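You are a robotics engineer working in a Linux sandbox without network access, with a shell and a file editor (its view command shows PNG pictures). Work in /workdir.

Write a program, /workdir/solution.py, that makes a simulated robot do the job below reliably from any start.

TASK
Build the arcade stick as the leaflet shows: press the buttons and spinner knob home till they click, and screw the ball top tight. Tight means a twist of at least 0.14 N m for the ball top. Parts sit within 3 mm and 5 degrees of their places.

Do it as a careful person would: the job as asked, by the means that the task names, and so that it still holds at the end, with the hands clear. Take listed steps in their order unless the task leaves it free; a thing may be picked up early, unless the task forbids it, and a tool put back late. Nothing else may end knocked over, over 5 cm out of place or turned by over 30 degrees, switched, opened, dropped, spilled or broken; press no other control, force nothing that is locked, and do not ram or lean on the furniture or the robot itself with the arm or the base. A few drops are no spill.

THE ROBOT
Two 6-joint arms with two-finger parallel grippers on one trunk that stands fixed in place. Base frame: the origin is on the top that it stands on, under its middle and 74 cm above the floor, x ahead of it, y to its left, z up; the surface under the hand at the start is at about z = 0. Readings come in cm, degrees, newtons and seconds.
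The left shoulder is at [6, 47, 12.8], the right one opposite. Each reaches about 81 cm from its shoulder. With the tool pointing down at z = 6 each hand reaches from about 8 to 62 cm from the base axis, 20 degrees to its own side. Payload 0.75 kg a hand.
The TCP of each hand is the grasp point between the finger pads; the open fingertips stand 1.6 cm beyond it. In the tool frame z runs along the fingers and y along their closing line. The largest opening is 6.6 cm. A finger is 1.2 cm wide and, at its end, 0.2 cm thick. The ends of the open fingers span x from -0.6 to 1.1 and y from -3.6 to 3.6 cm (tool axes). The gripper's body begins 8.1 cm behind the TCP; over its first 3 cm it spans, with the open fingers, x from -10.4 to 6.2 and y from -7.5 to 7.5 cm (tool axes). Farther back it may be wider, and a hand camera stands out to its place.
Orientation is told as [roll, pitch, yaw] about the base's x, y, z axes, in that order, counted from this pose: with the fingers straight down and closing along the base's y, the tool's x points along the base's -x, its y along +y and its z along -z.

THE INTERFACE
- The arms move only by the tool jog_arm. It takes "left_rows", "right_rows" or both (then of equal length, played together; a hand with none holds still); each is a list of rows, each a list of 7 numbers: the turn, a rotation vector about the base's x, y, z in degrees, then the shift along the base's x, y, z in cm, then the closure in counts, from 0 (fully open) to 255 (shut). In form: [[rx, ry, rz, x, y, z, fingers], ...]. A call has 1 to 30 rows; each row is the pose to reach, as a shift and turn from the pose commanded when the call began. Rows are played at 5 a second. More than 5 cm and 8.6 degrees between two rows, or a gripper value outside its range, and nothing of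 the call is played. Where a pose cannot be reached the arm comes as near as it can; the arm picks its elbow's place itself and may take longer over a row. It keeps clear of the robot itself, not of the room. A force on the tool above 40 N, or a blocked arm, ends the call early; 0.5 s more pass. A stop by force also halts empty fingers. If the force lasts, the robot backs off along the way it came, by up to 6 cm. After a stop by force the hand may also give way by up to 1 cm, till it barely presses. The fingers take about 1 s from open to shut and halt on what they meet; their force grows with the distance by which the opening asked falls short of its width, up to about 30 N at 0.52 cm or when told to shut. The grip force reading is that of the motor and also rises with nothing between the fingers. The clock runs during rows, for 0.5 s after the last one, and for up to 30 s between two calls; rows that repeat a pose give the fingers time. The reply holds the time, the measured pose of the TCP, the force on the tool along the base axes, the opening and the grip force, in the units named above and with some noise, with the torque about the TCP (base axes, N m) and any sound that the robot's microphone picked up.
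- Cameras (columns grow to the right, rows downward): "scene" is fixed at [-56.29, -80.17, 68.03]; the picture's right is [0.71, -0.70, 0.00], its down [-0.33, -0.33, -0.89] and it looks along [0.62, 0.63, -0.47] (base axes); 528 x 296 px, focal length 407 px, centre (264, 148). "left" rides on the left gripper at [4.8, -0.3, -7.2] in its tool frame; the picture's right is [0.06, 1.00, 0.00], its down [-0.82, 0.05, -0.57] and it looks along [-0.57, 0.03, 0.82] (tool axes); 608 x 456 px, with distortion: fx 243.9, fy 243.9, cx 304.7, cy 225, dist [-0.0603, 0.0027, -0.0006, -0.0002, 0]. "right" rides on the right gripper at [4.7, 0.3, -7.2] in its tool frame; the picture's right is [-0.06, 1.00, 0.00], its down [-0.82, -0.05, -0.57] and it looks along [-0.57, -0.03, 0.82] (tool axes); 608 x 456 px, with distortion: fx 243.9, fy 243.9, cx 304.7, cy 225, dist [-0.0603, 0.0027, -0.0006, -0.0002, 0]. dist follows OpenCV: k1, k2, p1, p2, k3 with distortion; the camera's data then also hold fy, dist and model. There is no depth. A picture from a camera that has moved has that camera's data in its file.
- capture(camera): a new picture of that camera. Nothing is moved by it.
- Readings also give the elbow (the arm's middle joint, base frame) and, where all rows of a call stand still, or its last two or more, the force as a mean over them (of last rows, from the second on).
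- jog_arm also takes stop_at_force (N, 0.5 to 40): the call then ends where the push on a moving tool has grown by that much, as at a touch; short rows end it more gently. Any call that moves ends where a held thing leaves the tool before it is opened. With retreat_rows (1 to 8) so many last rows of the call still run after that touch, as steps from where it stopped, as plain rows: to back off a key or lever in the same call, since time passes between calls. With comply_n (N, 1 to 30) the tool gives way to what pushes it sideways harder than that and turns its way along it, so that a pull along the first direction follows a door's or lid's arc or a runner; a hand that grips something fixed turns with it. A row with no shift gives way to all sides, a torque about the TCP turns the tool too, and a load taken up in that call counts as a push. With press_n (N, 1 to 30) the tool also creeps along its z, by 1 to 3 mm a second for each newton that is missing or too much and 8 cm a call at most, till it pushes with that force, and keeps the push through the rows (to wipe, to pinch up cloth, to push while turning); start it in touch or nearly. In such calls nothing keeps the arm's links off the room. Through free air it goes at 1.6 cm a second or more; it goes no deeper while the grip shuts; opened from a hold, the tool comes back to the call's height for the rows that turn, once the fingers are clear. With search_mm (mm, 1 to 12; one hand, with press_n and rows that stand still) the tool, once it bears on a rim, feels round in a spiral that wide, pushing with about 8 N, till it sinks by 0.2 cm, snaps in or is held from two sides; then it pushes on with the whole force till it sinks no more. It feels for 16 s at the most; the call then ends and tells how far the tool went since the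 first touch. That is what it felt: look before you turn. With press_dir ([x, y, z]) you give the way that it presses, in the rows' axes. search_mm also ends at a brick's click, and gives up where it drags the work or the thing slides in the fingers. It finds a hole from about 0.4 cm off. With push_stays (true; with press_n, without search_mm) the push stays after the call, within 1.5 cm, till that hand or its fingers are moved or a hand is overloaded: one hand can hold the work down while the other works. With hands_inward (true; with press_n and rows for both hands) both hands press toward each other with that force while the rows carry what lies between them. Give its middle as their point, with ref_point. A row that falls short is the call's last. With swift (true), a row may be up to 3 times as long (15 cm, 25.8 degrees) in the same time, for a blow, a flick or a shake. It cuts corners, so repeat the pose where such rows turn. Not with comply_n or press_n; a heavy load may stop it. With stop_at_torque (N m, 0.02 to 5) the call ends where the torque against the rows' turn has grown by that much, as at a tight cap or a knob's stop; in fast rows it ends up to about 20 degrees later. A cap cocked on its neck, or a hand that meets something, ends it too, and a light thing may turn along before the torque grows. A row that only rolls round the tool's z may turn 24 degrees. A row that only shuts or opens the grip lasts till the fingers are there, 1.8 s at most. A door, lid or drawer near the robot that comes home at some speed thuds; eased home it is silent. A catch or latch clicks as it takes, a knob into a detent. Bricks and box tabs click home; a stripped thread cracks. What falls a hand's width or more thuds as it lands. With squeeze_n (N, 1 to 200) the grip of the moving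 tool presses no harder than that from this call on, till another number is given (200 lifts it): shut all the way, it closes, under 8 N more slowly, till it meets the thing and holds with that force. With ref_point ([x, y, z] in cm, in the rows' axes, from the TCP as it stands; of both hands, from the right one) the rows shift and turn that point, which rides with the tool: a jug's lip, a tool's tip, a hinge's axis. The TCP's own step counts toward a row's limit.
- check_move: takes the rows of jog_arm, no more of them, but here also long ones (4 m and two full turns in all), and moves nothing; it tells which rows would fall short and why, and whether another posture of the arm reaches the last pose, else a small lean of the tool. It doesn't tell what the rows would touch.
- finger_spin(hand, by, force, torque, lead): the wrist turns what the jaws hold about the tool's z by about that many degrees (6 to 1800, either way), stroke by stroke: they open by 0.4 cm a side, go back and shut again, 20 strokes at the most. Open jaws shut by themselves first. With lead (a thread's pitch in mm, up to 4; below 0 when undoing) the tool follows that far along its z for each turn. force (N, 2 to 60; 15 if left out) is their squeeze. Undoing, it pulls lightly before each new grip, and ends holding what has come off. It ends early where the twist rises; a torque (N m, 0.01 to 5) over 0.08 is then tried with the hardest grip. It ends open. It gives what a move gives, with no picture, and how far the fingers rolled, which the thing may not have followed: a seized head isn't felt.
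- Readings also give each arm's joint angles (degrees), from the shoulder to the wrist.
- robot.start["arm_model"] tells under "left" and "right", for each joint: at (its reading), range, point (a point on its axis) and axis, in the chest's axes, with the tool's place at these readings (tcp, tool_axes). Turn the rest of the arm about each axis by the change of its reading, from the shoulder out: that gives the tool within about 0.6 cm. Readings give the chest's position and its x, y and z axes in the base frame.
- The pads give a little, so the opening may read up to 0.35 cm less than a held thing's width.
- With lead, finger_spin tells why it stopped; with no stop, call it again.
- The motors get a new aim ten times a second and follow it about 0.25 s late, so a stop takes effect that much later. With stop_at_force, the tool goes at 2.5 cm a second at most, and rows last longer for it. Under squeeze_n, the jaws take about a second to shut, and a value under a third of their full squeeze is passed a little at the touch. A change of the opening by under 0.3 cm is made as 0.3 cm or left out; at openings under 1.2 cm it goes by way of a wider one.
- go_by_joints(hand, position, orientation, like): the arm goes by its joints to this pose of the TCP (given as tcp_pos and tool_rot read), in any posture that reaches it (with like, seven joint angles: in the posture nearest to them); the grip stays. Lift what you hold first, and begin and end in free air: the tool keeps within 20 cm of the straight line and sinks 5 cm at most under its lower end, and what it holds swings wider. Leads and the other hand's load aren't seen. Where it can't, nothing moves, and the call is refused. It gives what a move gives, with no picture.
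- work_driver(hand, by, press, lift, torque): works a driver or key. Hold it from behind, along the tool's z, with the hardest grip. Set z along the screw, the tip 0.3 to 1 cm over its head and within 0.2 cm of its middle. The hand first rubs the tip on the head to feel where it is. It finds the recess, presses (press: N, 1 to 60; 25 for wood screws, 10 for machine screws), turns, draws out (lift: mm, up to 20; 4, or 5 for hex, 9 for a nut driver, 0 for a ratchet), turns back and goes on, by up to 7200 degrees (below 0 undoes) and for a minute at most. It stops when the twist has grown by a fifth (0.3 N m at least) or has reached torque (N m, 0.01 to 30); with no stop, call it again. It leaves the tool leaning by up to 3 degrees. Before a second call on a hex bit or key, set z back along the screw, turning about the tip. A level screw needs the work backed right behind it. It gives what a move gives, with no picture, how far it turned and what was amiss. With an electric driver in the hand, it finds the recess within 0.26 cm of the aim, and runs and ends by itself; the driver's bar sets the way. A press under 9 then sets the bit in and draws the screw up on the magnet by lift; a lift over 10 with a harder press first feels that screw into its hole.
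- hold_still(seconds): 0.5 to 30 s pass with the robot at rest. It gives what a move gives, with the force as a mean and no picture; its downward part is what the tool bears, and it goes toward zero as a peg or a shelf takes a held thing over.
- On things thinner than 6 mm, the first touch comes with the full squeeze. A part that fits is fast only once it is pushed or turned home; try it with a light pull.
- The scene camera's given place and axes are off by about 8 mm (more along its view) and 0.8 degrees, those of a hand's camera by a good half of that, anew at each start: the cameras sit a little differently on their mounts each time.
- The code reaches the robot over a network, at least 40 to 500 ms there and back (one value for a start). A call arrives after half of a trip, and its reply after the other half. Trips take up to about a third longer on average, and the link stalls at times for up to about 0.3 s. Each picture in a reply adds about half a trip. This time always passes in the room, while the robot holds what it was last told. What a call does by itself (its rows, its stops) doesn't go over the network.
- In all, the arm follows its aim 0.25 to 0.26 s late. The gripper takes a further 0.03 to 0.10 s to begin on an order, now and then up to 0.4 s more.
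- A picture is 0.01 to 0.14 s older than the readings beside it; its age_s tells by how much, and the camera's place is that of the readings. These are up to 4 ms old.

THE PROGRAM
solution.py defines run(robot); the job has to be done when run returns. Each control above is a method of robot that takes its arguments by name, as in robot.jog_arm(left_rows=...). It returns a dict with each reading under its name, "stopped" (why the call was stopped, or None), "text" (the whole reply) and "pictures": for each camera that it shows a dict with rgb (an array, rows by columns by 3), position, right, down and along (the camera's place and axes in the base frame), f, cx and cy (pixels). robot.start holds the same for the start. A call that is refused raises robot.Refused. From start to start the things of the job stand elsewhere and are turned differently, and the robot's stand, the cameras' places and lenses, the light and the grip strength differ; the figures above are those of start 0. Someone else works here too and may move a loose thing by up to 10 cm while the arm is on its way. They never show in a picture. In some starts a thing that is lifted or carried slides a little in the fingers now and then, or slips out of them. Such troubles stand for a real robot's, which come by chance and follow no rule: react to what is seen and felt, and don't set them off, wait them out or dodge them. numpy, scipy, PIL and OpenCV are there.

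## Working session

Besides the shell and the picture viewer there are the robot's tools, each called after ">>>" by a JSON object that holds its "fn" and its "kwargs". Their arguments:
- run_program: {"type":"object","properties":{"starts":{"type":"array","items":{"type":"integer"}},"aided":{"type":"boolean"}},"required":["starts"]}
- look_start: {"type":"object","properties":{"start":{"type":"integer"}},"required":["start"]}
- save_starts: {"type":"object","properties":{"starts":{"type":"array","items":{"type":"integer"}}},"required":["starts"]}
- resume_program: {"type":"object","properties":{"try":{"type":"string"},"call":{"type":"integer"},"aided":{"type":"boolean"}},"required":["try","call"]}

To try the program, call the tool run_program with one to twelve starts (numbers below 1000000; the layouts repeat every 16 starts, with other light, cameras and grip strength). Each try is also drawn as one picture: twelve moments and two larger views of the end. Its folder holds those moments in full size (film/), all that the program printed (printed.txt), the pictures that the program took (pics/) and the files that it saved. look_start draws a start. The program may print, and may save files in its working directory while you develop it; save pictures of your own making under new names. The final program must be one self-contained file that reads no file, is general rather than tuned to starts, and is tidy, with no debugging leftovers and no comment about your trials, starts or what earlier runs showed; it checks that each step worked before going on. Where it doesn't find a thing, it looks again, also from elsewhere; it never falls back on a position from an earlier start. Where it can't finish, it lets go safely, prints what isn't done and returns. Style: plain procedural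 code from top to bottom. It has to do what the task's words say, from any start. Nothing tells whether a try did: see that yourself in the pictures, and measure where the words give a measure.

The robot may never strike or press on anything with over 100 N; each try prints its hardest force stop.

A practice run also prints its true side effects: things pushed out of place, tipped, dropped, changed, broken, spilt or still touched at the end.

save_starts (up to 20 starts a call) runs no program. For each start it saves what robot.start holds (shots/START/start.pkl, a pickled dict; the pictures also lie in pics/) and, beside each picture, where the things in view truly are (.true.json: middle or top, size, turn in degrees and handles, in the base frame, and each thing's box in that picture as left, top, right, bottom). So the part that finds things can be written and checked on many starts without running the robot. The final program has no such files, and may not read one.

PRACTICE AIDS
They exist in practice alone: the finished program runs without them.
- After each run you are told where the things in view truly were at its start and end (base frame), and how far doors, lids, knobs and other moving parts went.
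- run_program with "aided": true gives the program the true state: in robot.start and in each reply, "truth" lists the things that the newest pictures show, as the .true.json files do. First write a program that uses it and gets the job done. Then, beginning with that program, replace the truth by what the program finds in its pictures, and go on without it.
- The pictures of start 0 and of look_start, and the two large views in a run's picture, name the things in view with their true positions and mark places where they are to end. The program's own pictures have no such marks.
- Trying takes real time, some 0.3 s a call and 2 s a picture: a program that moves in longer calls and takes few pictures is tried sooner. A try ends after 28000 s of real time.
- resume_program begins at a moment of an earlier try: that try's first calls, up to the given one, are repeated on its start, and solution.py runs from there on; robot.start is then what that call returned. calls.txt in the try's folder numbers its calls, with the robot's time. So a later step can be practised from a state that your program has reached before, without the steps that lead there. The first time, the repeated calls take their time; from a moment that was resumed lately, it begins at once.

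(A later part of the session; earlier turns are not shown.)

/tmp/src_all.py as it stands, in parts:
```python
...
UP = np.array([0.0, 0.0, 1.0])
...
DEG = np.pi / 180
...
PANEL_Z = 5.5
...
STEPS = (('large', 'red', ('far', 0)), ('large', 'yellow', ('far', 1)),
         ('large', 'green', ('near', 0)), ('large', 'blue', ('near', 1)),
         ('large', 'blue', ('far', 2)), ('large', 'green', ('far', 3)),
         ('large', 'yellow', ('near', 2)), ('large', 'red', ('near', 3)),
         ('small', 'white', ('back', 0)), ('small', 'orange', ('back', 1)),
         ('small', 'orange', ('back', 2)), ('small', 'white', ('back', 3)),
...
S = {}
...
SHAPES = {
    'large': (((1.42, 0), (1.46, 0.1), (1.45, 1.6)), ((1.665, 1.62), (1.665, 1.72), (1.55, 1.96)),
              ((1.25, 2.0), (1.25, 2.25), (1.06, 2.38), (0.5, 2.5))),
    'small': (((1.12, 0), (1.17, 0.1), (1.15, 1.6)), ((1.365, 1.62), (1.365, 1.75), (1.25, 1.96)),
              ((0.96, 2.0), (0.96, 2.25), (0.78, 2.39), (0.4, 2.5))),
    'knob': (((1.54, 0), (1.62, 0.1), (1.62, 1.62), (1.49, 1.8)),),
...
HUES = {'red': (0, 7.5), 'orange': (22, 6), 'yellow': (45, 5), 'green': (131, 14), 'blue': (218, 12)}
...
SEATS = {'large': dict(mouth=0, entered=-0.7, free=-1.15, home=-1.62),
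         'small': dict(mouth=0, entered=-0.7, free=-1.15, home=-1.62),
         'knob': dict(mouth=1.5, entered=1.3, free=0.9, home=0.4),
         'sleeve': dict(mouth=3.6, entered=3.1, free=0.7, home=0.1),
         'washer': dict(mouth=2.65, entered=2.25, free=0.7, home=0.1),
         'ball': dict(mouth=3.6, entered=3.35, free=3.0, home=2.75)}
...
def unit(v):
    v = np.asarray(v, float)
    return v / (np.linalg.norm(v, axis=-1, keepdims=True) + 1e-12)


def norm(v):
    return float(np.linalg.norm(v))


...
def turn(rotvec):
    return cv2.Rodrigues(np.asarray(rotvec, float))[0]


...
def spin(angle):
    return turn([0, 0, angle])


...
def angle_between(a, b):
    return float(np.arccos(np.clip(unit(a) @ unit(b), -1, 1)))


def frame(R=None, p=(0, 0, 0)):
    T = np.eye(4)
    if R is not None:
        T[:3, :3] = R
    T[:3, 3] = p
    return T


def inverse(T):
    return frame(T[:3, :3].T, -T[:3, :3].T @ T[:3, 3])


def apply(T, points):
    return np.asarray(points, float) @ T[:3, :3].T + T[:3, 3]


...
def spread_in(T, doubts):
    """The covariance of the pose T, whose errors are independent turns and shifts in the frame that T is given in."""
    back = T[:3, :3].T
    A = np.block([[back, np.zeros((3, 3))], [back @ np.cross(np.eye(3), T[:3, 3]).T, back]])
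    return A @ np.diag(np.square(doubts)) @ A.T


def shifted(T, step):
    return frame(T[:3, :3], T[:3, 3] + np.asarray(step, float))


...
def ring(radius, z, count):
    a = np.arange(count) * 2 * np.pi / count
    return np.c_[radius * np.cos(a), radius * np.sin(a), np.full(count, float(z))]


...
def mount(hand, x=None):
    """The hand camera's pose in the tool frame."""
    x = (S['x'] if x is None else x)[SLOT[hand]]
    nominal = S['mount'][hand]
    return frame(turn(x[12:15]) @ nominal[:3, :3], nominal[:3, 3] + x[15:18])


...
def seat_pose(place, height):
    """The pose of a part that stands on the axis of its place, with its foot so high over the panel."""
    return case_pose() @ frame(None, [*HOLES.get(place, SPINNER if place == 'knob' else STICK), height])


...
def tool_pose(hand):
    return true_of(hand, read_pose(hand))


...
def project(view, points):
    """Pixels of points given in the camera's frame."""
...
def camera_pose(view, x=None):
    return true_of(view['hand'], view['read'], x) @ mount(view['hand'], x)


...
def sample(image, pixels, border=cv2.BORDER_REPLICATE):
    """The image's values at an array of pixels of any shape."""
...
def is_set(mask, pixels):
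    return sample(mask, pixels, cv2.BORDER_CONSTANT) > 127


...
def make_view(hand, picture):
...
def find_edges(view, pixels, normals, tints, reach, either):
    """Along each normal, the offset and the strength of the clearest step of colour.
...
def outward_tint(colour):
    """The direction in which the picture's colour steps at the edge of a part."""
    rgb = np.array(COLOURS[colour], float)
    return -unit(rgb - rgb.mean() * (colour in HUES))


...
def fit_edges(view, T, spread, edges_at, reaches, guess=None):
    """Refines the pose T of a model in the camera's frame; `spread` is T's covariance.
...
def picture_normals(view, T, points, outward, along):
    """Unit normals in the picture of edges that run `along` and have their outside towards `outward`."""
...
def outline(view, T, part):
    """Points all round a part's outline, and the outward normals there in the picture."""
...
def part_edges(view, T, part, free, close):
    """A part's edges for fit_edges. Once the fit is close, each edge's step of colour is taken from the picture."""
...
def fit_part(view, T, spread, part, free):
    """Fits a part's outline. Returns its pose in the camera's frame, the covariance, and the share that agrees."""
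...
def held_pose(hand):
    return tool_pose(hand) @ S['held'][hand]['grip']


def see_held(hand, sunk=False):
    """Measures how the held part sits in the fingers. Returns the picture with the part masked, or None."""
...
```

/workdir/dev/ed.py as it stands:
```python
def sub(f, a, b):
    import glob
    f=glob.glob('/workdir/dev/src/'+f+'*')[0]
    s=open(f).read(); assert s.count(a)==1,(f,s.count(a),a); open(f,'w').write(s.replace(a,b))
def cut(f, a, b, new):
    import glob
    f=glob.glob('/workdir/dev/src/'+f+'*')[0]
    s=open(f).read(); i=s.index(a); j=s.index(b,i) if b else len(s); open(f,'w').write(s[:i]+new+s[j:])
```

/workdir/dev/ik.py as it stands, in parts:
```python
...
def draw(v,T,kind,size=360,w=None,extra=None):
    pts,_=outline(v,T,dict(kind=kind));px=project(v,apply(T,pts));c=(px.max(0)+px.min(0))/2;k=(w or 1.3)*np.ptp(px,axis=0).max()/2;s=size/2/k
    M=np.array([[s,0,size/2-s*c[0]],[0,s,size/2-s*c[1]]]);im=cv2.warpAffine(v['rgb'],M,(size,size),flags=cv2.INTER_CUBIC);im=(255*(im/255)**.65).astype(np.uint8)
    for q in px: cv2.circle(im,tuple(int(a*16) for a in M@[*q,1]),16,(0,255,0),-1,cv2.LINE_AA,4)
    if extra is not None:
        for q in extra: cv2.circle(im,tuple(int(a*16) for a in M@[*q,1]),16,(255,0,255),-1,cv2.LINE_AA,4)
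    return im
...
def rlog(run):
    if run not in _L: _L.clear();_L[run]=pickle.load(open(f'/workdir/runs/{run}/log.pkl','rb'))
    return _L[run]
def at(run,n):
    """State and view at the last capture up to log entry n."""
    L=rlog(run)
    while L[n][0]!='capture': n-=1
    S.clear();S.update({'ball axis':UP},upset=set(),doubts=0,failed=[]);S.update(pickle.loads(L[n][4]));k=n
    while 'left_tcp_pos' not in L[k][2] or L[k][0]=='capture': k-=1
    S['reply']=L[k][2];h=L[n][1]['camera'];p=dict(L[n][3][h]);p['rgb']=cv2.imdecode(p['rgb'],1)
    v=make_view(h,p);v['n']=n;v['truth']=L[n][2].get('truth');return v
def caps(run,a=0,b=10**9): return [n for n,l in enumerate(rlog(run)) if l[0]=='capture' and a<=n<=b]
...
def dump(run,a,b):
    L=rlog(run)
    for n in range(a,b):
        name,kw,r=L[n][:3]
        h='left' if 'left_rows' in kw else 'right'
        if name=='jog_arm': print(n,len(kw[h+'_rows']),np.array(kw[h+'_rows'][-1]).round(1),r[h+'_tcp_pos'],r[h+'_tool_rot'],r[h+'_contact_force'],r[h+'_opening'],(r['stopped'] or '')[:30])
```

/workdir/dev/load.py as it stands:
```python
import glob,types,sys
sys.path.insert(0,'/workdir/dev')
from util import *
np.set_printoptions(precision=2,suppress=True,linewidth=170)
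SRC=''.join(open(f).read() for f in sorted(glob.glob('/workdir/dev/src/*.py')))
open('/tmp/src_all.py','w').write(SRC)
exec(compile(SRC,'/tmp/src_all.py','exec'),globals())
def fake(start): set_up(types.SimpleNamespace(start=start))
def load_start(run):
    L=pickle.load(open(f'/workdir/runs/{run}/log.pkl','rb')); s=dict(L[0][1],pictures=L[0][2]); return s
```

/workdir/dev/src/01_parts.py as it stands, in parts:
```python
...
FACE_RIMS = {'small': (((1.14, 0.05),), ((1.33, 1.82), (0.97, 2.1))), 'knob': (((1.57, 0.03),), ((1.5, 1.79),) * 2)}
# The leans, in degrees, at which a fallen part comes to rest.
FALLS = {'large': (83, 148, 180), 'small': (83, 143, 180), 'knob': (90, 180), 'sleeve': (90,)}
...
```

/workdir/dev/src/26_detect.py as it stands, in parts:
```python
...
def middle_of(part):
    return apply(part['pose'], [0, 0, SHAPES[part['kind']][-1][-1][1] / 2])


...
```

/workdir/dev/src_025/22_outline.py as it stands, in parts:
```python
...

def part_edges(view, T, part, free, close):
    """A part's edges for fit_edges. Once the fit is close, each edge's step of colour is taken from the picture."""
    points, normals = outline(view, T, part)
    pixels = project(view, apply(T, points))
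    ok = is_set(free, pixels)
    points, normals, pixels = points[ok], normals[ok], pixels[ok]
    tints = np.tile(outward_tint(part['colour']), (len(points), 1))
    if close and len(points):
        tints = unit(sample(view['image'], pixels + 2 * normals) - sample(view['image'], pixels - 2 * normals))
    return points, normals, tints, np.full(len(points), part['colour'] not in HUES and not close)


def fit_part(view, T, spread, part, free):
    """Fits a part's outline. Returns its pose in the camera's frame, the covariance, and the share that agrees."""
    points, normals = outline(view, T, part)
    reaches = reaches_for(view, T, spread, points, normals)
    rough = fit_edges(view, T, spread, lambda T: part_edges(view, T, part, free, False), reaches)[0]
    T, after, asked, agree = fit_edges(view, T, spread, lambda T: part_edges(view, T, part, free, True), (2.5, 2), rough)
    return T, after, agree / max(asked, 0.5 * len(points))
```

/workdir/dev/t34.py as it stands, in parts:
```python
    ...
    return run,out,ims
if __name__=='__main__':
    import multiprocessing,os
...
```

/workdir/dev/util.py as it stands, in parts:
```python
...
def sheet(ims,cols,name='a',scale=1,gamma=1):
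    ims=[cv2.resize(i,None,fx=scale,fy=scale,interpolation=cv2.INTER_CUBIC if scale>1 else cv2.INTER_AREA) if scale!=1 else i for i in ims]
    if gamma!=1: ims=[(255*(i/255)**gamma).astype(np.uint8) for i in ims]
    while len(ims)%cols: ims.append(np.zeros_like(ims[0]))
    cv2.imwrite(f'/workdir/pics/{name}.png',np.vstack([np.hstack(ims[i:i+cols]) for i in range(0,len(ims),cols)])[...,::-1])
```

```bash
cd /workdir/dev; export OMP_NUM_THREADS=1; cat t28.py | head -30; cat > t37.py <<'E'
from ik import *
import os
rows=[]
for run in sorted(d for d in os.listdir('/workdir/runs') if d.startswith(sys.argv[1])):
    L=rlog(run)
    for n,l in enumerate(L):
        if l[0]=='jog_arm' and l[1].get('press_n')==3:
            h='left' if 'left_rows' in l[1] else 'right'
            m=n+1
            while L[m][0]!='capture': m+=1
            S.clear();S.update(pickle.loads(L[m][4]));part=S['held'][h]
            if not part: continue
            place=[p for _,_,p in STEPS if p not in S['fitted']][0]
            def foot(k):
                S['reply']=L[k][2];return held_pose(h)[:3,3]-seat_pose(place,0)[:3,3]-[0,0,SEATS[part['kind']]['mouth']]
            R=tool_pose.__call__ if 0 else None
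            f=[foot(k) for k in (n-3,n-2,n-1,n)]
            o=unit((seat_pose(place,0)[:3,3]-S['shoulder'][h])*[1,1,0]);B=np.array([o,np.cross(UP,o),UP])
            rows.append((run[-2:],n,part['kind'],h,[B@x for x in f],L[n+1][1].get('search_mm'),L[n][2][h+'_contact_force']))
pickle.dump(rows,open('ent.pkl','wb'))
for kind in ('large','small','knob','sleeve','washer','ball'):
    for s in (None,3):
        R=[r for r in rows if r[2]==kind and r[5]==s]
        if R:
            F=np.array([r[4] for r in R]);print(kind,s,len(R),'miss before',np.percentile(np.linalg.norm(F[:,2,:2],axis=1),[10,50,90]),'z',np.percentile(F[:,2,2],[10,50,90]),'after',np.percentile(np.linalg.norm(F[:,3,:2],axis=1),[10,50,90]),'z',np.percentile(F[:,3,2],[10,50,90]))
for r in rows:
    if r[5] and r[2] in('large','small'): print(r[0],r[1],r[2],r[3][0],*r[4])
E
python t37.py 025 | head -80
```

```text
from ik import *
import re
for run in sys.argv[1:]:
    L=rlog(run);out=[]
    for n,(name,kw,r,*_) in enumerate(L):
        if 'search_mm' in kw:
            h='left' if 'left_rows' in kw else 'right';m=re.search(r'touch: \[(.*?)\]',r['text'])
            w=np.array(eval(m[1])) if m else np.zeros(3);dz=r[h+'_tcp_pos'][2]-L[n-1][2][h+'_tcp_pos'][2]
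            st=pickle.loads(L[n+1][4]);k=st['held'][h]['kind']
            t=min([t for t in L[n+1][2]['truth'] if t['size'][0]<5 and t['centre'][2]>5.3] or [dict(centre=[0,0,0],tilt=-1)],key=lambda t:norm(np.array(t['centre'])-r[h+'_tcp_pos']))
            out.append('%s%s touch%.1f xy%.1f %ds t%d'%(k[:2],'S' if 'sank' in r['text'] else '-' if not r['stopped'] else '?',dz-w[2],norm(w[:2]),r['time_s']-L[n-1][2]['time_s'],t['tilt']))
    print(run,' | '.join(out))
large None 40 miss before [0.02 0.07 0.13] z [0.02 0.19 0.27] after [0.03 0.08 0.13] z [-1.22 -1.05 -0.89]
large 3 64 miss before [0.03 0.07 0.18] z [0.01 0.18 0.34] after [0.05 0.1  0.34] z [-0.67 -0.05  0.09]
small None 22 miss before [0.03 0.07 0.13] z [0.03 0.19 0.25] after [0.03 0.1  0.14] z [-1.18 -1.03 -0.84]
small 3 42 miss before [0.03 0.07 0.15] z [-0.02  0.19  0.4 ] after [0.03 0.11 0.47] z [-0.67 -0.06  0.07]
knob None 10 miss before [0.03 0.1  0.14] z [0.03 0.16 0.31] after [0.06 0.08 0.1 ] z [-1.12 -1.09 -0.52]
knob 3 4 miss before [0.03 0.07 0.12] z [-0.05  0.17  0.32] after [0.03 0.33 0.74] z [-0.28 -0.18 -0.06]
sleeve None 11 miss before [0.03 0.08 0.12] z [0.15 0.19 0.21] after [0.05 0.09 0.18] z [-1.54 -1.07 -1.  ]
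washer None 4 miss before [0.02 0.05 0.08] z [0.15 0.21 0.25] after [0.02 0.04 0.05] z [-1.43 -1.34 -1.26]
washer 3 7 miss before [0.03 0.07 0.17] z [0.05 0.17 0.26] after [0.03 0.1  0.29] z [-0.2  -0.11 -0.03]
ball None 8 miss before [0.06 0.07 0.09] z [0.09 0.2  0.31] after [0.06 0.07 0.1 ] z [-0.53 -0.48 -0.42]
ball 3 6 miss before [0.05 0.06 0.09] z [0.19 0.23 0.35] after [0.04 0.07 0.19] z [-0.13  0.02  0.06]
32 63 large r [ 0.   -0.07  0.66] [ 0.01 -0.05  0.36] [ 0.02 -0.07  0.16] [ 0.12  0.04 -0.14]
32 101 large l [-0.04 -0.04  0.36] [-0.11 -0.02  0.27] [-0.11 -0.02  0.28] [ 0.55 -0.02  0.08]
32 114 large l [ 0.07 -0.33  0.13] [ 0.08 -0.34  0.13] [ 0.05 -0.33  0.14] [-0.05  0.08 -0.19]
32 162 large r [-0.05  0.07  0.45] [0.01 0.07 0.45] [0.05 0.07 0.35] [0.32 0.08 0.06]
32 199 large r [-0.15  0.14  0.51] [0.06 0.15 0.78] [0.26 0.03 0.73] [0.36 0.01 0.08]
32 235 large r [-0.12 -0.02  0.34] [-0.1  -0.03  0.35] [-0.05 -0.02  0.37] [ 0.33 -0.02  0.1 ]
32 401 large r [-0.12  0.13  0.28] [-0.17  0.04  0.14] [-0.14  0.04  0.13] [-0.06  0.04  0.01]
32 438 large r [-0.25  0.16  0.23] [-0.22  0.02  0.1 ] [-0.02 -0.   -0.06] [ 0.09  0.04 -0.58]
32 475 small l [0.05 0.03 0.54] [-0.04  0.05  0.31] [-0.01  0.04  0.26] [ 0.03  0.05 -0.44]
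34 97 large r [-0.1  -0.02  0.46] [-0.1  -0.03  0.47] [0.05 0.05 0.48] [0.39 0.12 0.14]
34 110 large r [-0.14 -0.09  1.36] [-0.02 -0.16  0.3 ] [-0.01 -0.01  0.3 ] [0.06 0.01 0.15]
34 148 large r [0.01 0.   0.81] [ 0.02 -0.    0.46] [0.06 0.02 0.23] [0.07 0.02 0.07]
34 185 large r [ 0.08 -0.05  0.96] [-0.09  0.04  0.45] [-0.05  0.05  0.44] [0.07 0.05 0.09]
34 222 large r [-0.13  0.    0.42] [-0.11 -0.01  0.27] [ 0.01 -0.04  0.15] [ 0.06 -0.05  0.06]
34 293 large r [-0.02 -0.04  0.55] [ 0.01 -0.04  0.38] [ 0.02 -0.04  0.34] [ 0.    0.02 -0.04]
34 329 large r [0.05 0.07 0.62] [-0.03  0.06  0.32] [-0.    0.06  0.18] [-0.01  0.03 -0.09]
34 386 small r [-0.03 -0.06  1.01] [ 0.32 -0.02  0.61] [0.09 0.12 0.1 ] [0.15 0.11 0.05]
34 399 small r [-0.05  0.06  0.66] [-0.    0.07  1.17] [ 0.12 -0.    0.61] [ 0.4  -0.    0.04]
34 412 small r [0.23 0.01 0.72] [0.09 0.01 0.41] [-0.06  0.01  0.17] [-0.    0.   -0.55]
34 472 small r [-0.04 -0.28  0.63] [-0.04 -0.12  0.29] [0.02 0.05 0.24] [ 0.02  0.05 -0.45]
34 532 small r [-0.23 -0.18  0.24] [-0.08 -0.09  0.12] [ 0.15 -0.04  0.12] [ 0.27 -0.01 -0.01]
34 590 small r [0.05 0.08 0.82] [0.03 0.04 0.45] [ 0.02 -0.    0.23] [-0.03  0.01 -0.12]
35 159 large r [-0.03 -0.06  0.7 ] [-0.   -0.05  0.32] [-0.02 -0.05  0.29] [ 0.07  0.05 -0.53]
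35 195 large r [-0.02  0.07  0.12] [-0.01  0.07  0.13] [0.04 0.08 0.17] [0.13 0.02 0.02]
35 267 large r [-0.18  0.14  0.32] [-0.22  0.12  0.1 ] [0.12 0.01 0.07] [ 0.32 -0.01  0.02]
35 387 small l [-0.07  0.05  0.52] [-0.05  0.06  0.47] [-0.09  0.07  0.32] [ 0.06  0.09 -0.06]
35 423 small l [-0.03  0.05 -0.37] [ 0.01  0.04 -0.53] [ 0.01  0.03 -0.54] [ 0.03  0.05 -0.61]
35 461 small l [-0.29 -0.03  0.24] [0.14 0.01 0.29] [0.   0.05 0.06] [ 0.1   0.05 -0.23]
37 63 large r [-0.13  0.01  0.53] [-0.02 -0.    0.37] [ 0.01 -0.01  0.28] [ 0.1   0.   -0.12]
37 101 large r [-0.08  0.05  0.14] [-0.08  0.03  0.18] [-0.07  0.02  0.2 ] [0.42 0.08 0.13]
37 114 large r [0.03 0.05 0.21] [0.03 0.05 0.22] [-0.05 -0.04  0.06] [ 0.09  0.07 -0.2 ]
37 256 large r [-0.05  0.1   0.66] [0.11 0.12 0.65] [0.15 0.01 0.38] [ 0.17 -0.   -0.04]
37 293 large r [0.07 0.01 0.59] [0.03 0.03 0.32] [-0.07  0.03  0.12] [ 0.07 -0.01 -0.8 ]
37 330 large r [0.06 0.03 0.58] [0.01 0.05 0.4 ] [ 0.03 -0.01  0.28] [ 0.04 -0.02 -0.08]
37 368 small l [-0.    0.04  0.51] [-0.05  0.01  0.37] [-0.04 -0.01  0.17] [ 0.15  0.01 -0.68]
37 405 small r [-0.02  0.05  0.63] [-0.05 -0.05  0.34] [-0.05 -0.05  0.32] [ 0.18 -0.1  -0.01]
38 168 large r [0.02 0.07 0.92] [0.04 0.04 0.67] [0.15 0.08 0.21] [ 0.1   0.08 -0.06]
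38 275 large r [-0.09 -0.14  0.57] [-0.04 -0.14  0.25] [-0.04 -0.1   0.16] [ 0.09 -0.01 -0.09]
38 309 large r [-0.07  0.05  0.6 ] [-0.02  0.05  0.39] [-0.    0.08  0.25] [ 0.06  0.02 -0.3 ]
38 344 small l [0.05 0.1  1.07] [0.05 0.06 0.39] [0.06 0.03 0.33] [ 0.1   0.03 -0.11]
38 438 small r [-0.05 -0.02  0.58] [-0.04 -0.02  0.26] [ 0.05 -0.04  0.13] [ 0.15  0.04 -0.11]
39 64 large l [-0.4  -0.    0.14] [ 0.03 -0.01 -0.01] [ 0.05 -0.01  0.  ] [ 0.1  -0.05 -0.02]
39 102 large r [-0.15  0.1   0.1 ] [-0.05  0.1   0.22] [0.18 0.09 0.55] [0.82 0.09 0.07]
39 115 large r [-0.03 -0.2   0.74] [-0.07 -0.21  0.35] [-0.1   0.16  0.33] [0.3  0.18 0.06]
39 150 large r [-0.04 -0.05 -0.13] [-0.07 -0.05 -0.32] [-0.07 -0.05 -0.32] [ 0.04 -0.04 -0.39]
39 186 large l [-0.01 -0.04  0.42] [-0.09 -0.03  0.33] [-0.12 -0.02  0.13] [ 0.09 -0.03 -0.72]
39 222 large r [0.14 0.11 1.17] [-0.09  0.12  0.15] [-0.06  0.1   0.09] [-0.01  0.1   0.09]
39 257 large r [-0.01  0.14  0.5 ] [-0.02  0.13  0.27] [0.02 0.12 0.23] [0.18 0.08 0.04]
39 293 large r [-0.03  0.1   0.17] [-0.05  0.07  0.17] [-0.01 -0.01  0.21] [ 0.12 -0.06 -0.01]
39 400 small l [-0.09  0.08  0.48] [-0.11 -0.13  0.48] [-0.07 -0.13  0.5 ] [ 0.33 -0.14  0.1 ]
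39 413 small l [-0.06 -0.01 -0.4 ] [-0.06 -0.02 -0.39] [-0.06 -0.02 -0.39] [ 0.02 -0.02 -0.65]
39 449 small l [-0.3   0.01  0.2 ] [-0.01 -0.13  0.1 ] [ 0.15 -0.07  0.09] [ 0.25 -0.08 -0.03]
39 485 small l [-0.03 -0.09 -0.03] [-0.04 -0.09 -0.02] [-0.   -0.1  -0.01] [ 0.13 -0.06 -0.05]
40 91 large l [ 0.   -0.01  0.63] [-0.01 -0.01  0.4 ] [-0.03 -0.03  0.18] [-0.1   0.   -0.15]
40 150 large l [-0.13 -0.05  0.37] [0.29 0.03 0.17] [0.25 0.02 0.15] [0.19 0.04 0.12]
40 244 large l [-0.28  0.13  0.18] [-0.11  0.11  0.07] [-0.02  0.14  0.04] [ 0.01  0.   -0.71]
40 281 large r [ 0.03 -0.03 -0.03] [-0.01  0.03  0.02] [-0.    0.03  0.03] [0.3  0.03 0.09]
40 318 large r [0.02 0.02 0.81] [0.   0.15 0.46] [0.08 0.17 0.17] [0.09 0.1  0.06]
40 357 large l [-0.01  0.04  0.5 ] [0.01 0.06 0.34] [0.03 0.07 0.19] [ 0.04  0.04 -0.05]
40 395 large r [-0.03  0.12  0.54] [0.02 0.13 0.37] [0.01 0.06 0.24] [ 0.09  0.06 -0.75]
40 408 large r [-0.25 -0.04  0.3 ] [-0.02  0.02  0.13] [0.01 0.03 0.15] [ 0.19 -0.01 -0.04]
40 421 large r [-0.03  0.09  0.85] [0.08 0.08 0.54] [-0.04 -0.08  0.19] [ 0.01  0.05 -0.38]
40 515 small l [-0.07 -0.19  0.57] [-0.11 -0.07  0.06] [-0.1   0.03 -0.02] [ 0.11  0.07 -0.74]
40 552 small l [ 0.02 -0.03  0.53] [ 0.07 -0.04  0.41] [ 0.01 -0.02  0.26] [ 0.07 -0.03 -0.09]
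40 588 small l [-0.13 -0.02  0.68] [-0.1   0.    0.72] [0.06 0.01 0.78] [0.81 0.09 0.13]
40 600 small l [ 0.13 -0.08  0.99] [-0.04 -0.08  0.35] [-0.04 -0.01  0.33] [0.37 0.2  0.08]
40 678 small l [ 0.06 -0.12  0.86] [ 0.09 -0.09  0.65] [-0.   -0.08 -0.04] [ 0.8  -0.14  0.03]
40 691 small l [ 0.11 -0.06  1.01] [-0.18 -0.18  0.6 ] [-0.05 -0.2   0.65] [ 0.83 -0.15  0.03]
41 62 large r [-0.06  0.08  0.26] [-0.04  0.09  0.21] [-0.07  0.09  0.18] [0.24 0.08 0.13]Exception ignored on flushing sys.stdout:
BrokenPipeError: [Errno 32] Broken pipe
```

```bash
cd /workdir/dev; export OMP_NUM_THREADS=1; python - <<'E'
import pickle,numpy as np
np.set_printoptions(precision=2,suppress=True,linewidth=170)
rows=[r for r in pickle.load(open('ent.pkl','rb')) if r[2] in('large','small')]
F=np.array([r[4] for r in rows]);B,A=F[:,2],F[:,3]
deep=A[:,2]<-.4
print(len(F),deep.mean(),'after deep mean',A[deep].mean(0),'sd',A[deep].std(0))
print('before deep',B[deep].mean(0),B[deep].std(0),'before fail',B[~deep].mean(0),B[~deep].std(0))
for lo,hi in((-1,0),(0,.12),(.12,.2),(.2,.28),(.28,.4),(.4,2)):
    m=(B[:,2]>lo)&(B[:,2]<=hi);print('z',lo,hi,m.sum(),deep[m].mean().round(2),'drift',(A-B)[m].mean(0))
ok=B[:,2]<.3
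for lo,hi in((-1,-.08),(-.08,-.04),(-.04,0),(0,.04),(.04,.08),(.08,1)):
    m=ok&(B[:,0]>lo)&(B[:,0]<=hi);m2=ok&(B[:,1]>lo)&(B[:,1]<=hi);print(lo,hi,'rad',m.sum(),deep[m].mean().round(2),'tan',m2.sum(),deep[m2].mean().round(2))
E
cat > t38.py <<'E'
from ik import *
import os
out=[];ims=[]
for run in sorted(d for d in os.listdir('/workdir/runs') if d.startswith(('025','022'))):
    L=rlog(run);C=caps(run)
    for n in C:
        st=pickle.loads(L[n][4]);h=L[n][1]['camera'];part=st['held'][h]
        if not part or part['kind'] not in('large','small','knob'): continue
        v=at(run,n);T=[t for t in v['truth'] if t['size'][0]<5 and norm(np.array(t['centre'])-middle_of(dict(part,pose=held_pose(h))))<1.8]
        if not T or L[n-1][0]!='jog_arm': continue
        sunk='search_mm' in L[n-1][1] or 'press_n' in L[n-1][1]
        out.append((run,n,L[n][4],L[n][3][h],h,{k:x for k,x in S['reply'].items() if k not in('truth','text')},T[0],sunk))
pickle.dump(out,open('held.pkl','wb'));print(len(out),sum(o[6]['tilt']>5 for o in out))
E
python t38.py
```

```text
168 0.5 after deep mean [ 0.05  0.01 -0.95] sd [0.05 0.05 0.22]
before deep [-0.04  0.01  0.13] [0.06 0.05 0.15] before fail [0.01 0.   0.22] [0.08 0.07 0.17]
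z -1 0 16 0.75 drift [ 0.16  0.01 -0.46]
z 0 0.12 32 0.56 drift [ 0.12 -0.01 -0.63]
z 0.12 0.2 46 0.46 drift [ 0.09  0.01 -0.61]
z 0.2 0.28 47 0.62 drift [ 0.06  0.   -0.87]
z 0.28 0.4 17 0.18 drift [ 0.16  0.03 -0.49]
z 0.4 2 10 0.1 drift [ 0.43  0.02 -0.61]
-1 -0.08 rad 26 0.73 tan 10 0.4
-0.08 -0.04 rad 28 0.75 tan 21 0.43
-0.04 0 rad 36 0.56 tan 45 0.6
0 0.04 rad 31 0.45 tan 35 0.69
0.04 0.08 rad 18 0.44 tan 22 0.59
0.08 1 rad 9 0.11 tan 15 0.4
780 61
```

```bash
cd /workdir/dev; export OMP_NUM_THREADS=1; cat > t39.py <<'E'
from ik import *
def held():
    for run,n,st,p,h,reply,t,sunk in pickle.load(open('held.pkl','rb')):
        S.clear();S.update({'ball axis':UP},upset=set(),doubts=0,failed=[]);S.update(pickle.loads(st));S['reply']=reply
        v=make_view(h,dict(p,rgb=cv2.imdecode(p['rgb'],1)));v['n']=n;v['run']=run
        yield v,h,t,sunk
G=see_held.__globals__
if __name__=='__main__':
    ims=[]
    for k,(v,h,t,sunk) in enumerate(held()):
        if (t['tilt']>9 and k%2==0) or k%97==0:
            G['look']=lambda h:v;see_held(h,sunk);p=S['held'][h]
            im=draw(v,inverse(mount(h))@p['grip'],p['kind'],220,1.25);cv2.putText(im,'%d/%d%s'%(t['tilt'],angle_between(held_pose(h)[:3,2],UP)/DEG,' s'*sunk),(3,16),0,.55,(255,255,0));ims.append(im)
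    sheet(ims[:28],7)
E
python t39.py
```

```text
(no output)
```

View /workdir/pics/a.png

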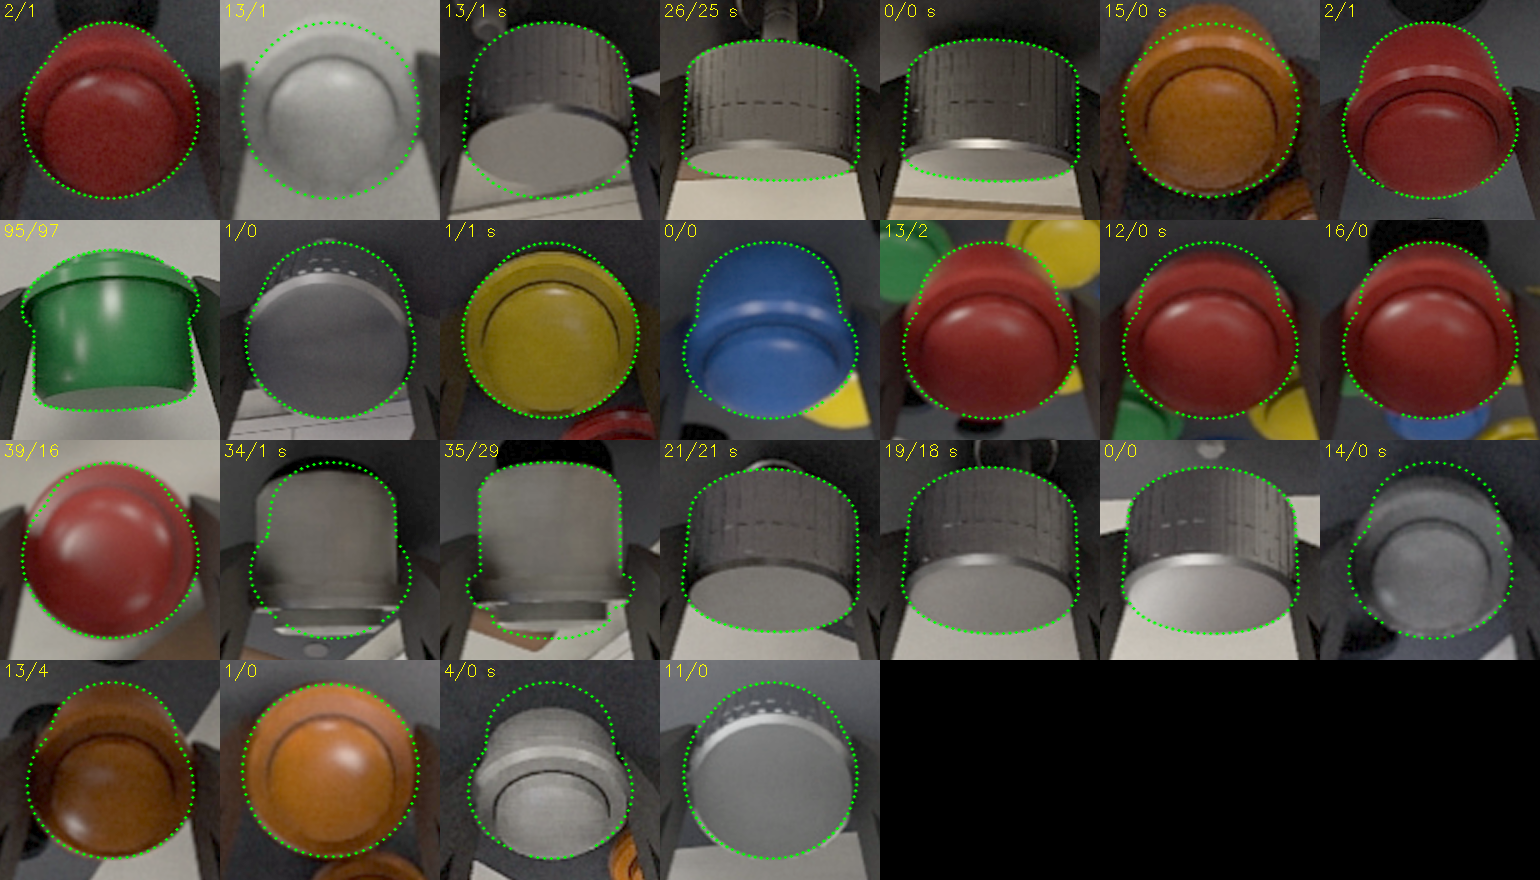

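```bash
cd /workdir/dev; export OMP_NUM_THREADS=1; cat > t40.py <<'E'
from t39 import *
R={}
for k,(v,h,t,sunk) in enumerate(held()):
    p=S['held'][h]
    if t['tilt']>1 or sunk or k%2: continue
    G['look']=lambda h:v;see_held(h,sunk);T=inverse(mount(h))@p['grip']
    eye=inverse(T)[:3,3]
    for name,r,z,sg in ((('bezel',SHAPES[p['kind']][2][0][0]+.04,1.96,1),) if p['kind']!='knob' else (('top',1.49,1.8,1),('chamf',1.62,1.62,-1))):
        pts=ring(r,z,48);o=unit(pts*[1,1,0]);f=o@unit(eye*[1,1,0]);pts,o,f=pts[f>.2],o[f>.2],f[f>.2]
        px,nn=picture_normals(v,T,pts,o,np.cross(UP,o))
        sh,st=find_edges(v,px,nn,np.tile(unit([1,1,1])*sg,(len(px),1)),4,np.zeros(len(px),bool))
        R.setdefault((p['kind'],p['colour'],name),[]).append((np.median(sh[f>.8]),np.median(sh[f<.6]),np.median(st),v['f']/T[2,3],angle_between(eye-2*UP,UP)/DEG))
for k,x in R.items(): x=np.array(x);print(k,len(x),np.median(x,0),x.std(0),x[:,2].min().round(1))
E
python t40.py
```

```text
('large', 'yellow', 'bezel') 24 [ 0.71  0.3  24.52 23.11 35.29] [0.29 0.17 7.52 1.04 5.13] 13.7
('large', 'blue', 'bezel') 18 [ 0.3   0.5  10.32 22.97 31.79] [0.46 0.21 3.17 1.   5.84] 5.0
('large', 'green', 'bezel') 19 [ 0.16  0.35 13.8  22.94 35.68] [0.48 0.22 9.96 0.95 9.22] 7.1
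('large', 'red', 'bezel') 26 [ 0.48  0.4  10.77 22.96 32.56] [0.45 0.22 3.44 0.98 8.25] 6.7
('small', 'white', 'bezel') 30 [ 0.37  0.09 32.83 22.73 33.5 ] [0.71 0.27 9.69 1.39 8.31] 18.0
('small', 'orange', 'bezel') 26 [ 0.14  0.01 13.93 23.01 39.45] [0.47 0.41 5.04 1.42 7.02] 9.9
('knob', 'grey', 'top') 17 [-0.8  -3.11 14.29 23.27 34.64] [ 1.5   2.91 11.34  1.43 14.51] 0.0
('knob', 'grey', 'chamf') 17 [-1.46 -0.9  41.35 23.27 34.64] [ 0.82  1.68 20.48  1.43 14.51] 6.7
```

```bash
cd /workdir/dev; export OMP_NUM_THREADS=1; python - <<'E'
from ed import *
cut('22',"def part_edges","def fit_part",'''def part_edges(view, T, part, free, close):
    """A part's edges for fit_edges. Once the fit is close, the outline's steps of colour are taken from the picture."""
    points, normals = outline(view, T, part)
    pixels = project(view, apply(T, points))
    tints = np.tile(outward_tint(part['colour']), (len(points), 1))
    if close:
        tints = unit(sample(view['image'], pixels + 2 * normals) - sample(view['image'], pixels - 2 * normals))
    either = np.full(len(points), part['colour'] not in HUES and not close)
    eye = inverse(T)[:3, 3]
    if part['kind'] in CREASES and norm(eye) < view['f'] / 18 and unit(eye - 2 * UP)[2] > 0.3:
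        radius, z, sign = CREASES[part['kind']]
        rim = ring(radius, z, 31) @ spin(0).T
        rim = apply(frame(spin(np.arctan2(eye[1], eye[0]))), ring(radius, z, 70)[np.arange(-15, 16)])
        outward = unit(rim * [1, 1, 0])
        normals = np.vstack([normals, picture_normals(view, T, rim, outward, np.cross(UP, outward))[1]])
        points, tints = np.vstack([points, rim]), np.vstack([tints, np.tile(sign * unit([1, 1, 1]), (len(rim), 1))])
        either = np.r_[either, np.zeros(len(rim), bool)]
    ok = is_set(free, project(view, apply(T, points)))
    return points[ok], normals[ok], tints[ok], either[ok]


'''.replace("        rim = ring(radius, z, 31) @ spin(0).T\n",""))
sub('01',"# The leans, in degrees","# A ring on a part's top whose near half shows from close by: radius, height, and whether it is lighter outside.\nCREASES = {'large': (1.305, 1.96, 1), 'small': (1.01, 1.96, 1), 'knob': (1.59, 1.66, -1)}\n# The leans, in degrees")
E
cat > t41.py <<'E'
from t39 import *
import multiprocessing
def one(j):
  R=[]
  for k,(v,h,t,sunk) in enumerate(held()):
    if k%2!=j: continue
    p=S['held'][h];whole=np.full_like(v['free'],255);tc=inverse(mount(h));shape,guess=p,p['guess']
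    if sunk: shape,guess=dict(p,sunk=PANEL_Z-held_pose(h)[2,3]),p['grip']
    row=[]
    for doubts,pitch in (((0.02,0.03,0.02,0.15,0.1,0.1),0),((0.05,0.25,0.05,0.3,0.15,0.4),0),((0.04,0.15,0.02,0.2,0.1,0.2),.3),((0.04,0.15,0.02,0.2,0.1,0.2),-.3)):
        g=frame(None,[.25,0,1])@frame(turn([0,pitch,0]))@frame(None,[-.25,0,-1])@guess
        T,_,share=fit_part(v,tc@g,spread_in(shifted(g,[0,0,-1]),doubts),shape,whole)
        row+=[share,angle_between((camera_pose(v)@T)[:3,2],UP)/DEG]
    R.append((v['run'],v['n'],p['kind'],p['colour'],sunk,t['tilt'],row))
  return R
if __name__=='__main__':
    R=sum(multiprocessing.Pool(2).map(one,[0,1]),[]);pickle.dump(R,open('/tmp/R.pkl','wb'))
E
python t41.py; cat > t42.py <<'E'
import pickle,numpy as np
np.set_printoptions(precision=2,suppress=True,linewidth=170)
R=pickle.load(open('/tmp/R.pkl','rb'))
for name,sel in(('button',lambda r:r[2]!='knob'),('knob',lambda r:r[2]=='knob')):
  for sunk in(False,True):
    for lo,hi in((0,3),(4,8),(9,60)):
        Q=[r for r in R if sel(r) and r[4]==sunk and lo<=r[5]<=hi]
        if not Q: continue
        t=np.array([r[5] for r in Q]);X=np.array([r[6] for r in Q]);sh,le=X[:,::2],X[:,1::2];e=abs(le-t[:,None])
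        def pick(m,n): k=np.argmax(sh[:,:n]-np.r_[0,m,m+.03,m+.03][:n],1);return np.percentile(e[np.arange(len(k)),k],[50,90,100]).round(1)
        print(name,sunk,lo,hi,len(Q),'tight',np.percentile(e[:,0],[50,90,100]).round(1),'wide',np.percentile(e[:,1],[50,90,100]).round(1),'m.12',pick(.12,2),'m.03',pick(.03,2),'4x',pick(.03,4),'share',np.percentile(sh.max(1),[0,10,50]))
E
python t42.py
```

```text
button False 0 3 466 tight [ 0.5  0.9 10.5] wide [ 6.2  7.6 19.1] m.12 [0.5 0.9 2.3] m.03 [0.5 0.9 4.2] 4x [0.5 0.9 6.2] share [0.71 0.85 0.91]
button False 4 8 13 tight [3.4 7.3 7.5] wide [0.4 2.8 4.5] m.12 [0.4 3.6 5. ] m.03 [0.4 2.8 5. ] 4x [0.3 4.2 8.4] share [0.77 0.85 0.91]
button False 9 60 16 tight [11.2 34.6 38.5] wide [ 0.5 17.1 31.4] m.12 [ 0.5 19.2 34.9] m.03 [ 0.5 19.2 34.9] 4x [0.5 3.4 6.4] share [0.74 0.79 0.88]
button True 0 3 181 tight [0.5 1.1 2.7] wide [ 0.9  8.8 17.8] m.12 [0.5 1.1 4.6] m.03 [0.5 1.2 4.6] 4x [0.6 1.2 3.8] share [0.68 0.79 0.88]
button True 4 8 30 tight [3.7 6.9 7.7] wide [0.5 3.5 6.2] m.12 [1.3 5.8 6.9] m.03 [0.8 4.5 6.9] 4x [0.8 4.5 6.9] share [0.65 0.71 0.86]
button True 9 60 10 tight [10.3 28.7 32.5] wide [ 2.8 19.2 25.1] m.12 [ 2.8 28.7 32.5] m.03 [ 2.8 19.2 25.1] 4x [ 2.8 19.2 25.1] share [0.5  0.55 0.89]
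knob False 0 3 40 tight [ 0.4  0.9 18.8] wide [ 0.9  7.1 12. ] m.12 [0.5 1.  7. ] m.03 [0.4 1.  7. ] 4x [0.4 1.  7. ] share [0.64 0.68 0.76]
knob False 9 60 3 tight [10.6 12.3 12.8] wide [3.5 3.7 3.7] m.12 [ 4.3 11.1 12.8] m.03 [3.5 4.1 4.3] 4x [3.5 4.1 4.3] share [0.48 0.5  0.58]
knob True 0 3 13 tight [0.5 1.2 1.7] wide [10.4 16.6 20.4] m.12 [0.5 1.2 1.7] m.03 [0.5 1.2 1.7] 4x [0.5 1.2 1.7] share [0.61 0.67 0.72]
knob True 4 8 2 tight [4.9 6.9 7.4] wide [1.3 1.6 1.7] m.12 [2.  2.3 2.4] m.03 [1.3 1.6 1.7] 4x [1.3 1.6 1.7] share [0.7  0.71 0.75]
knob True 9 60 5 tight [16.4 21.9 23.3] wide [ 2.3  9.1 12.5] m.12 [ 8.3 11.7 12.5] m.03 [ 2.3 10.8 12.5] 4x [ 1.1  8.4 12.5] share [0.55 0.57 0.74]
```

```bash
cd /workdir/dev; export OMP_NUM_THREADS=1; python - <<'E'
s=open('t41.py').read()
s=s.replace("((0.04,0.15,0.02,0.2,0.1,0.2),.3),((0.04,0.15,0.02,0.2,0.1,0.2),-.3))","*[((0.03,0.06,0.02,0.18,0.1,0.15),q) for q in(.13,-.13,.3,-.3,.5,-.5)])")
open('t41.py','w').write(s)
s=open('t42.py').read()
s=s.replace("np.r_[0,m,m+.03,m+.03][:n]","np.r_[0,m+.03,[m]*6][:n]").replace("'m.12',pick(.12,2),'m.03',pick(.03,2),'4x',pick(.03,4)","'.02',pick(.02,8),'.05',pick(.05,8),'.08',pick(.08,8)")
open('t42.py','w').write(s)
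E
time python t41.py; python t42.py
```

```text
button False 0 3 466 tight [ 0.5  0.9 10.5] wide [ 6.2  7.6 19.1] .02 [0.5 0.9 6.5] .05 [0.5 0.9 6.5] .08 [0.5 0.9 4.2] share [0.6  0.85 0.91]
button False 4 8 13 tight [3.4 7.3 7.5] wide [0.4 2.8 4.5] .02 [0.5 3.1 5. ] .05 [0.5 3.1 5. ] .08 [0.5 3.1 5. ] share [0.76 0.86 0.91]
button False 9 60 16 tight [11.2 34.6 38.5] wide [ 0.5 17.1 31.4] .02 [0.5 5.1 6. ] .05 [0.5 5.1 6. ] .08 [0.5 5.1 6. ] share [0.63 0.76 0.86]
button True 0 3 181 tight [0.5 1.1 2.7] wide [ 0.9  8.8 17.8] .02 [ 0.6  2.1 24.2] .05 [ 0.6  1.5 24.2] .08 [0.5 1.3 7.9] share [0.7  0.79 0.88]
button True 4 8 30 tight [3.7 6.9 7.7] wide [0.5 3.5 6.2] .02 [1.1 5.5 8.8] .05 [1.2 6.3 8.8] .08 [1.2 6.3 8.8] share [0.65 0.78 0.87]
button True 9 60 10 tight [10.3 28.7 32.5] wide [ 2.8 19.2 25.1] .02 [ 2.1  5.8 12.6] .05 [ 2.1  5.8 12.6] .08 [ 2.1  5.8 12.6] share [0.59 0.77 0.89]
knob False 0 3 40 tight [ 0.4  0.9 18.8] wide [ 0.9  7.1 12. ] .02 [0.5 1.  4.9] .05 [0.5 1.  4.9] .08 [0.5 1.  4.9] share [0.63 0.68 0.77]
knob False 9 60 3 tight [10.6 12.3 12.8] wide [3.5 3.7 3.7] .02 [2.3 3.3 3.6] .05 [2.3 3.9 4.3] .08 [2.3 3.9 4.3] share [0.49 0.51 0.62]
knob True 0 3 13 tight [0.5 1.2 1.7] wide [10.4 16.6 20.4] .02 [0.5 0.8 1.3] .05 [0.5 1.2 1.7] .08 [0.5 1.2 1.7] share [0.6  0.66 0.72]
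knob True 4 8 2 tight [4.9 6.9 7.4] wide [1.3 1.6 1.7] .02 [1.3 1.7 1.8] .05 [2.1 2.3 2.4] .08 [2.1 2.3 2.4] share [0.7  0.71 0.76]
knob True 9 60 5 tight [16.4 21.9 23.3] wide [ 2.3  9.1 12.5] .02 [0.7 1.5 1.7] .05 [0.7 1.5 1.7] .08 [ 1.3  7.1 10.6] share [0.58 0.64 0.74]
real	1m36.955s
user	3m9.031s
sys	0m0.280s
```

```bash
cd /workdir/dev; export OMP_NUM_THREADS=1; cat > hist.py <<'E'
from ik import *
run,name=sys.argv[1:3];last=None
for n,l in enumerate(rlog(run)):
    T=[(tuple(t['centre']),t['tilt'],t.get('yaw')) for t in l[2].get('truth') or [] if name in t['name']]
    if T and T!=last: print(n,l[0],T);last=T
E
python hist.py 025_start47 ball | head -60; ./sy 025_start47 735 1000 170 | grep -v "see_held ok" | head -60
```

```text
15 capture [((30.2, 29.9, 1.7), 80, 134.0)]
769 capture [((32.2, 16.3, 10.2), 80, 153.0)]
770 jog_arm [((32.2, 16.4, 12.8), 79, 153.0)]
771 jog_arm [((33.6, 16.7, 14.0), 80, 154.0)]
785 capture [((16.0, 13.9, 6.5), 80, 104.0)]
786 jog_arm [((16.0, 14.3, 3.9), 79, 103.0)]
787 jog_arm [((16.0, 14.1, 2.8), 79, 103.0)]
788 jog_arm [((15.9, 14.2, 2.4), 79, 103.0)]
789 jog_arm [((15.9, 14.1, 2.0), 79, 103.0)]
790 jog_arm [((15.9, 14.1, 1.7), 79, 103.0)]
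791 jog_arm [((15.9, 14.2, 1.7), 80, 103.0)]
736 see_seated OK [0.02 0.03 1. ] (shaft, [33.6, 16.8, 6.9], 0)
736 do_step ===== OK (washer, red, washer)
736 choose (ball, red, ball) red ball [30.3 29.8 1.6] L0 up1.00 m0.88 s14 v1.0
736 plan_carry (left, tilt, 0, 0, side, 0.0, roll, -14, 17, None) 0.5
738 see_hole [0. 0. 1.] 0.79
745 pick_up OK 3.32 red ball [30.2 29.8 1.6] L0 up1.00 m0.88 s16 v1.0 (shaft, [33.6, 16.8, 6.9], 0)
 755 {press_n: 4, search_mm: 3} went: [0.84, 0.42, -0.2]
756 enter FAIL [3.47 1.04 0.07]
 768 {press_n: 4, search_mm: 3} went: [-1.41, -0.58, -0.55] stop: it sank and bears again, or is held from two sides; the commanded pose is now the measured one
769 enter FAIL [3.12 1.48 0.52]
 780 {press_n: 4, search_mm: 3} went: [0.49, 0.7, -0.11]
781 enter FAIL [3.55 0.92 0.4 ]
793 choose (ball, red, ball) red ball [16. 14. 1.6] L0 up1.00 m0.88 s6 v1.0
793 plan_carry (left, tilt, 0, 0, side, 0.0, roll, 3, 47, None) 0.7
795 see_hole [0. 0. 1.] 0.83
802 pick_up OK 3.23 red ball [16. 14.1 1.6] L0 up1.00 m0.88 s17 v1.0 (large, [31.1, 7.8, 5.2], 0)
806 see_hole None 0.55
808 see_underside False [-0. -0. -1.] lean 63 []
818 choose (ball, red, ball) red ball [15.9 -0.1 1.6] L0 up1.00 m0.88 s6 v1.0
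818 plan_turn (left, tilt, 35, -42, side, 0.0, roll, 13, -48, array([16. , 18. , 0. , 0.05])) 5.2
820 see_hole None 0.76
828 pick_up OK 3.3 red ball [16. -0.1 1.7] L0 up0.00 m0.85 s19 v1.0 (large, [31.9, -3.2, 5.2], 0)
832 see_hole None 0.72
834 see_underside False [ 0.82 -0. -0.57] lean 118 []
844 choose (ball, red, ball) red ball [14. 8.1 1.6] L0 up1.00 m0.85 s6 v1.0
844 plan_turn (left, tilt, -28, 49, side, 0.0, roll, -167, 83, array([10. , 16. , 0. , 0.05])) 7.8
847 see_hole None 0.82
847 see_hole None 0.82
855 pick_up OK 3.32 red ball [14.1 6.9 1.7] L0 up0.00 m0.90 s16 v1.0 (large, [31.1, 7.8, 5.2], 0)
860 see_hole None 0.72
862 see_underside False [-0.88 0. -0.47] lean 3 []
871 choose (ball, red, ball) red ball [14.1 10. 1.6] L0 up1.00 m0.90 s6 v1.0
871 plan_turn (left, tilt, -28, 49, side, 0.0, roll, -167, -65, array([10. , -6. , 0. , 0.18])) 8.4
874 see_hole None 0.81
882 pick_up OK 3.26 red ball [14.9 9.9 1.7] L0 up0.00 m0.88 s16 v1.0 (large, [31.1, 7.8, 5.2], 0)
887 see_hole None 0.73
889 see_underside False [-0.88 0.01 -0.47] lean 3 []
898 choose (ball, red, ball) red ball [14. 9.9 1.6] L0 up1.00 m0.88 s6 v1.0
898 plan_turn (left, tilt, -28, 49, side, 0.0, roll, -167, -125, array([10. , 2. , 0. , 0.45])) 9.1
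901 see_hole [ 0.55 0.61 -0.57] 0.51
901 pick_up FAIL 5.06 None (large, [31.1, 7.8, 5.2], 0)
901 choose (ball, red, ball) red ball [13.2 9.9 1.6] L0 up1.00 m0.94 s16 v1.0
901 plan_turn (left, tilt, 35, -28, side, 0.0, roll, -53, 26, array([ 8. , 16. , 0. , 0.22])) 2.3
903 see_hole [ 0.55 0.61 -0.57] 0.73
911 pick_up OK 3.28 red ball [13.2 10. 1.7] L0 up-0.57 m0.84 s20 v1.0 (large, [31.1, 7.8, 5.2], 0)
915 see_hole [ 0.02 0.48 -0.88] 0.73
916 see_underside True [ 1. 0.01 -0. ] lean 151 []
925 choose (ball, red, ball) red ball [ 8. 16. 1.8] L0 up0.47 m0.84 s6 v1.0
925 plan_turn (left, tilt, 21, -35, side, 0.0, roll, 26, -48, array([18. , 12. , 0. , 0.11])) 3.7
927 see_hole [-0.44 0.77 0.47] 0.78
934 pick_up OK 3.23 red ball [ 8.2 15.7 1.8] L0 up0.47 m0.91 s18 v1.0 (large, [31.1, 7.8, 5.2], 0)
937 see_hole [ 0.01 0.99 -0.17] 0.08
939 see_underside True [ 0.61 0. -0.8 ] lean 100 []
949 choose (ball, red, ball) red ball [18. 12. 1.6] L0 up1.00 m0.91 s6 v1.0
949 plan_carry (left, tilt, 0, 0, side, 0.0, roll, -9, 47, None) 0.7
951 see_hole [0. 0. 1.] 0.82
959 pick_up OK 3.32 red ball [18. 12. 1.6] L0 up1.00 m0.86 s17 v1.0 (large, [31.1, 7.8, 5.2], 0)
963 see_hole [0. 0.89 0.46] 0.1
965 see_underside True [ 0.01 -0. -1. ] lean 63 []
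975 enter OK [3.11 0.12 0.31]
```

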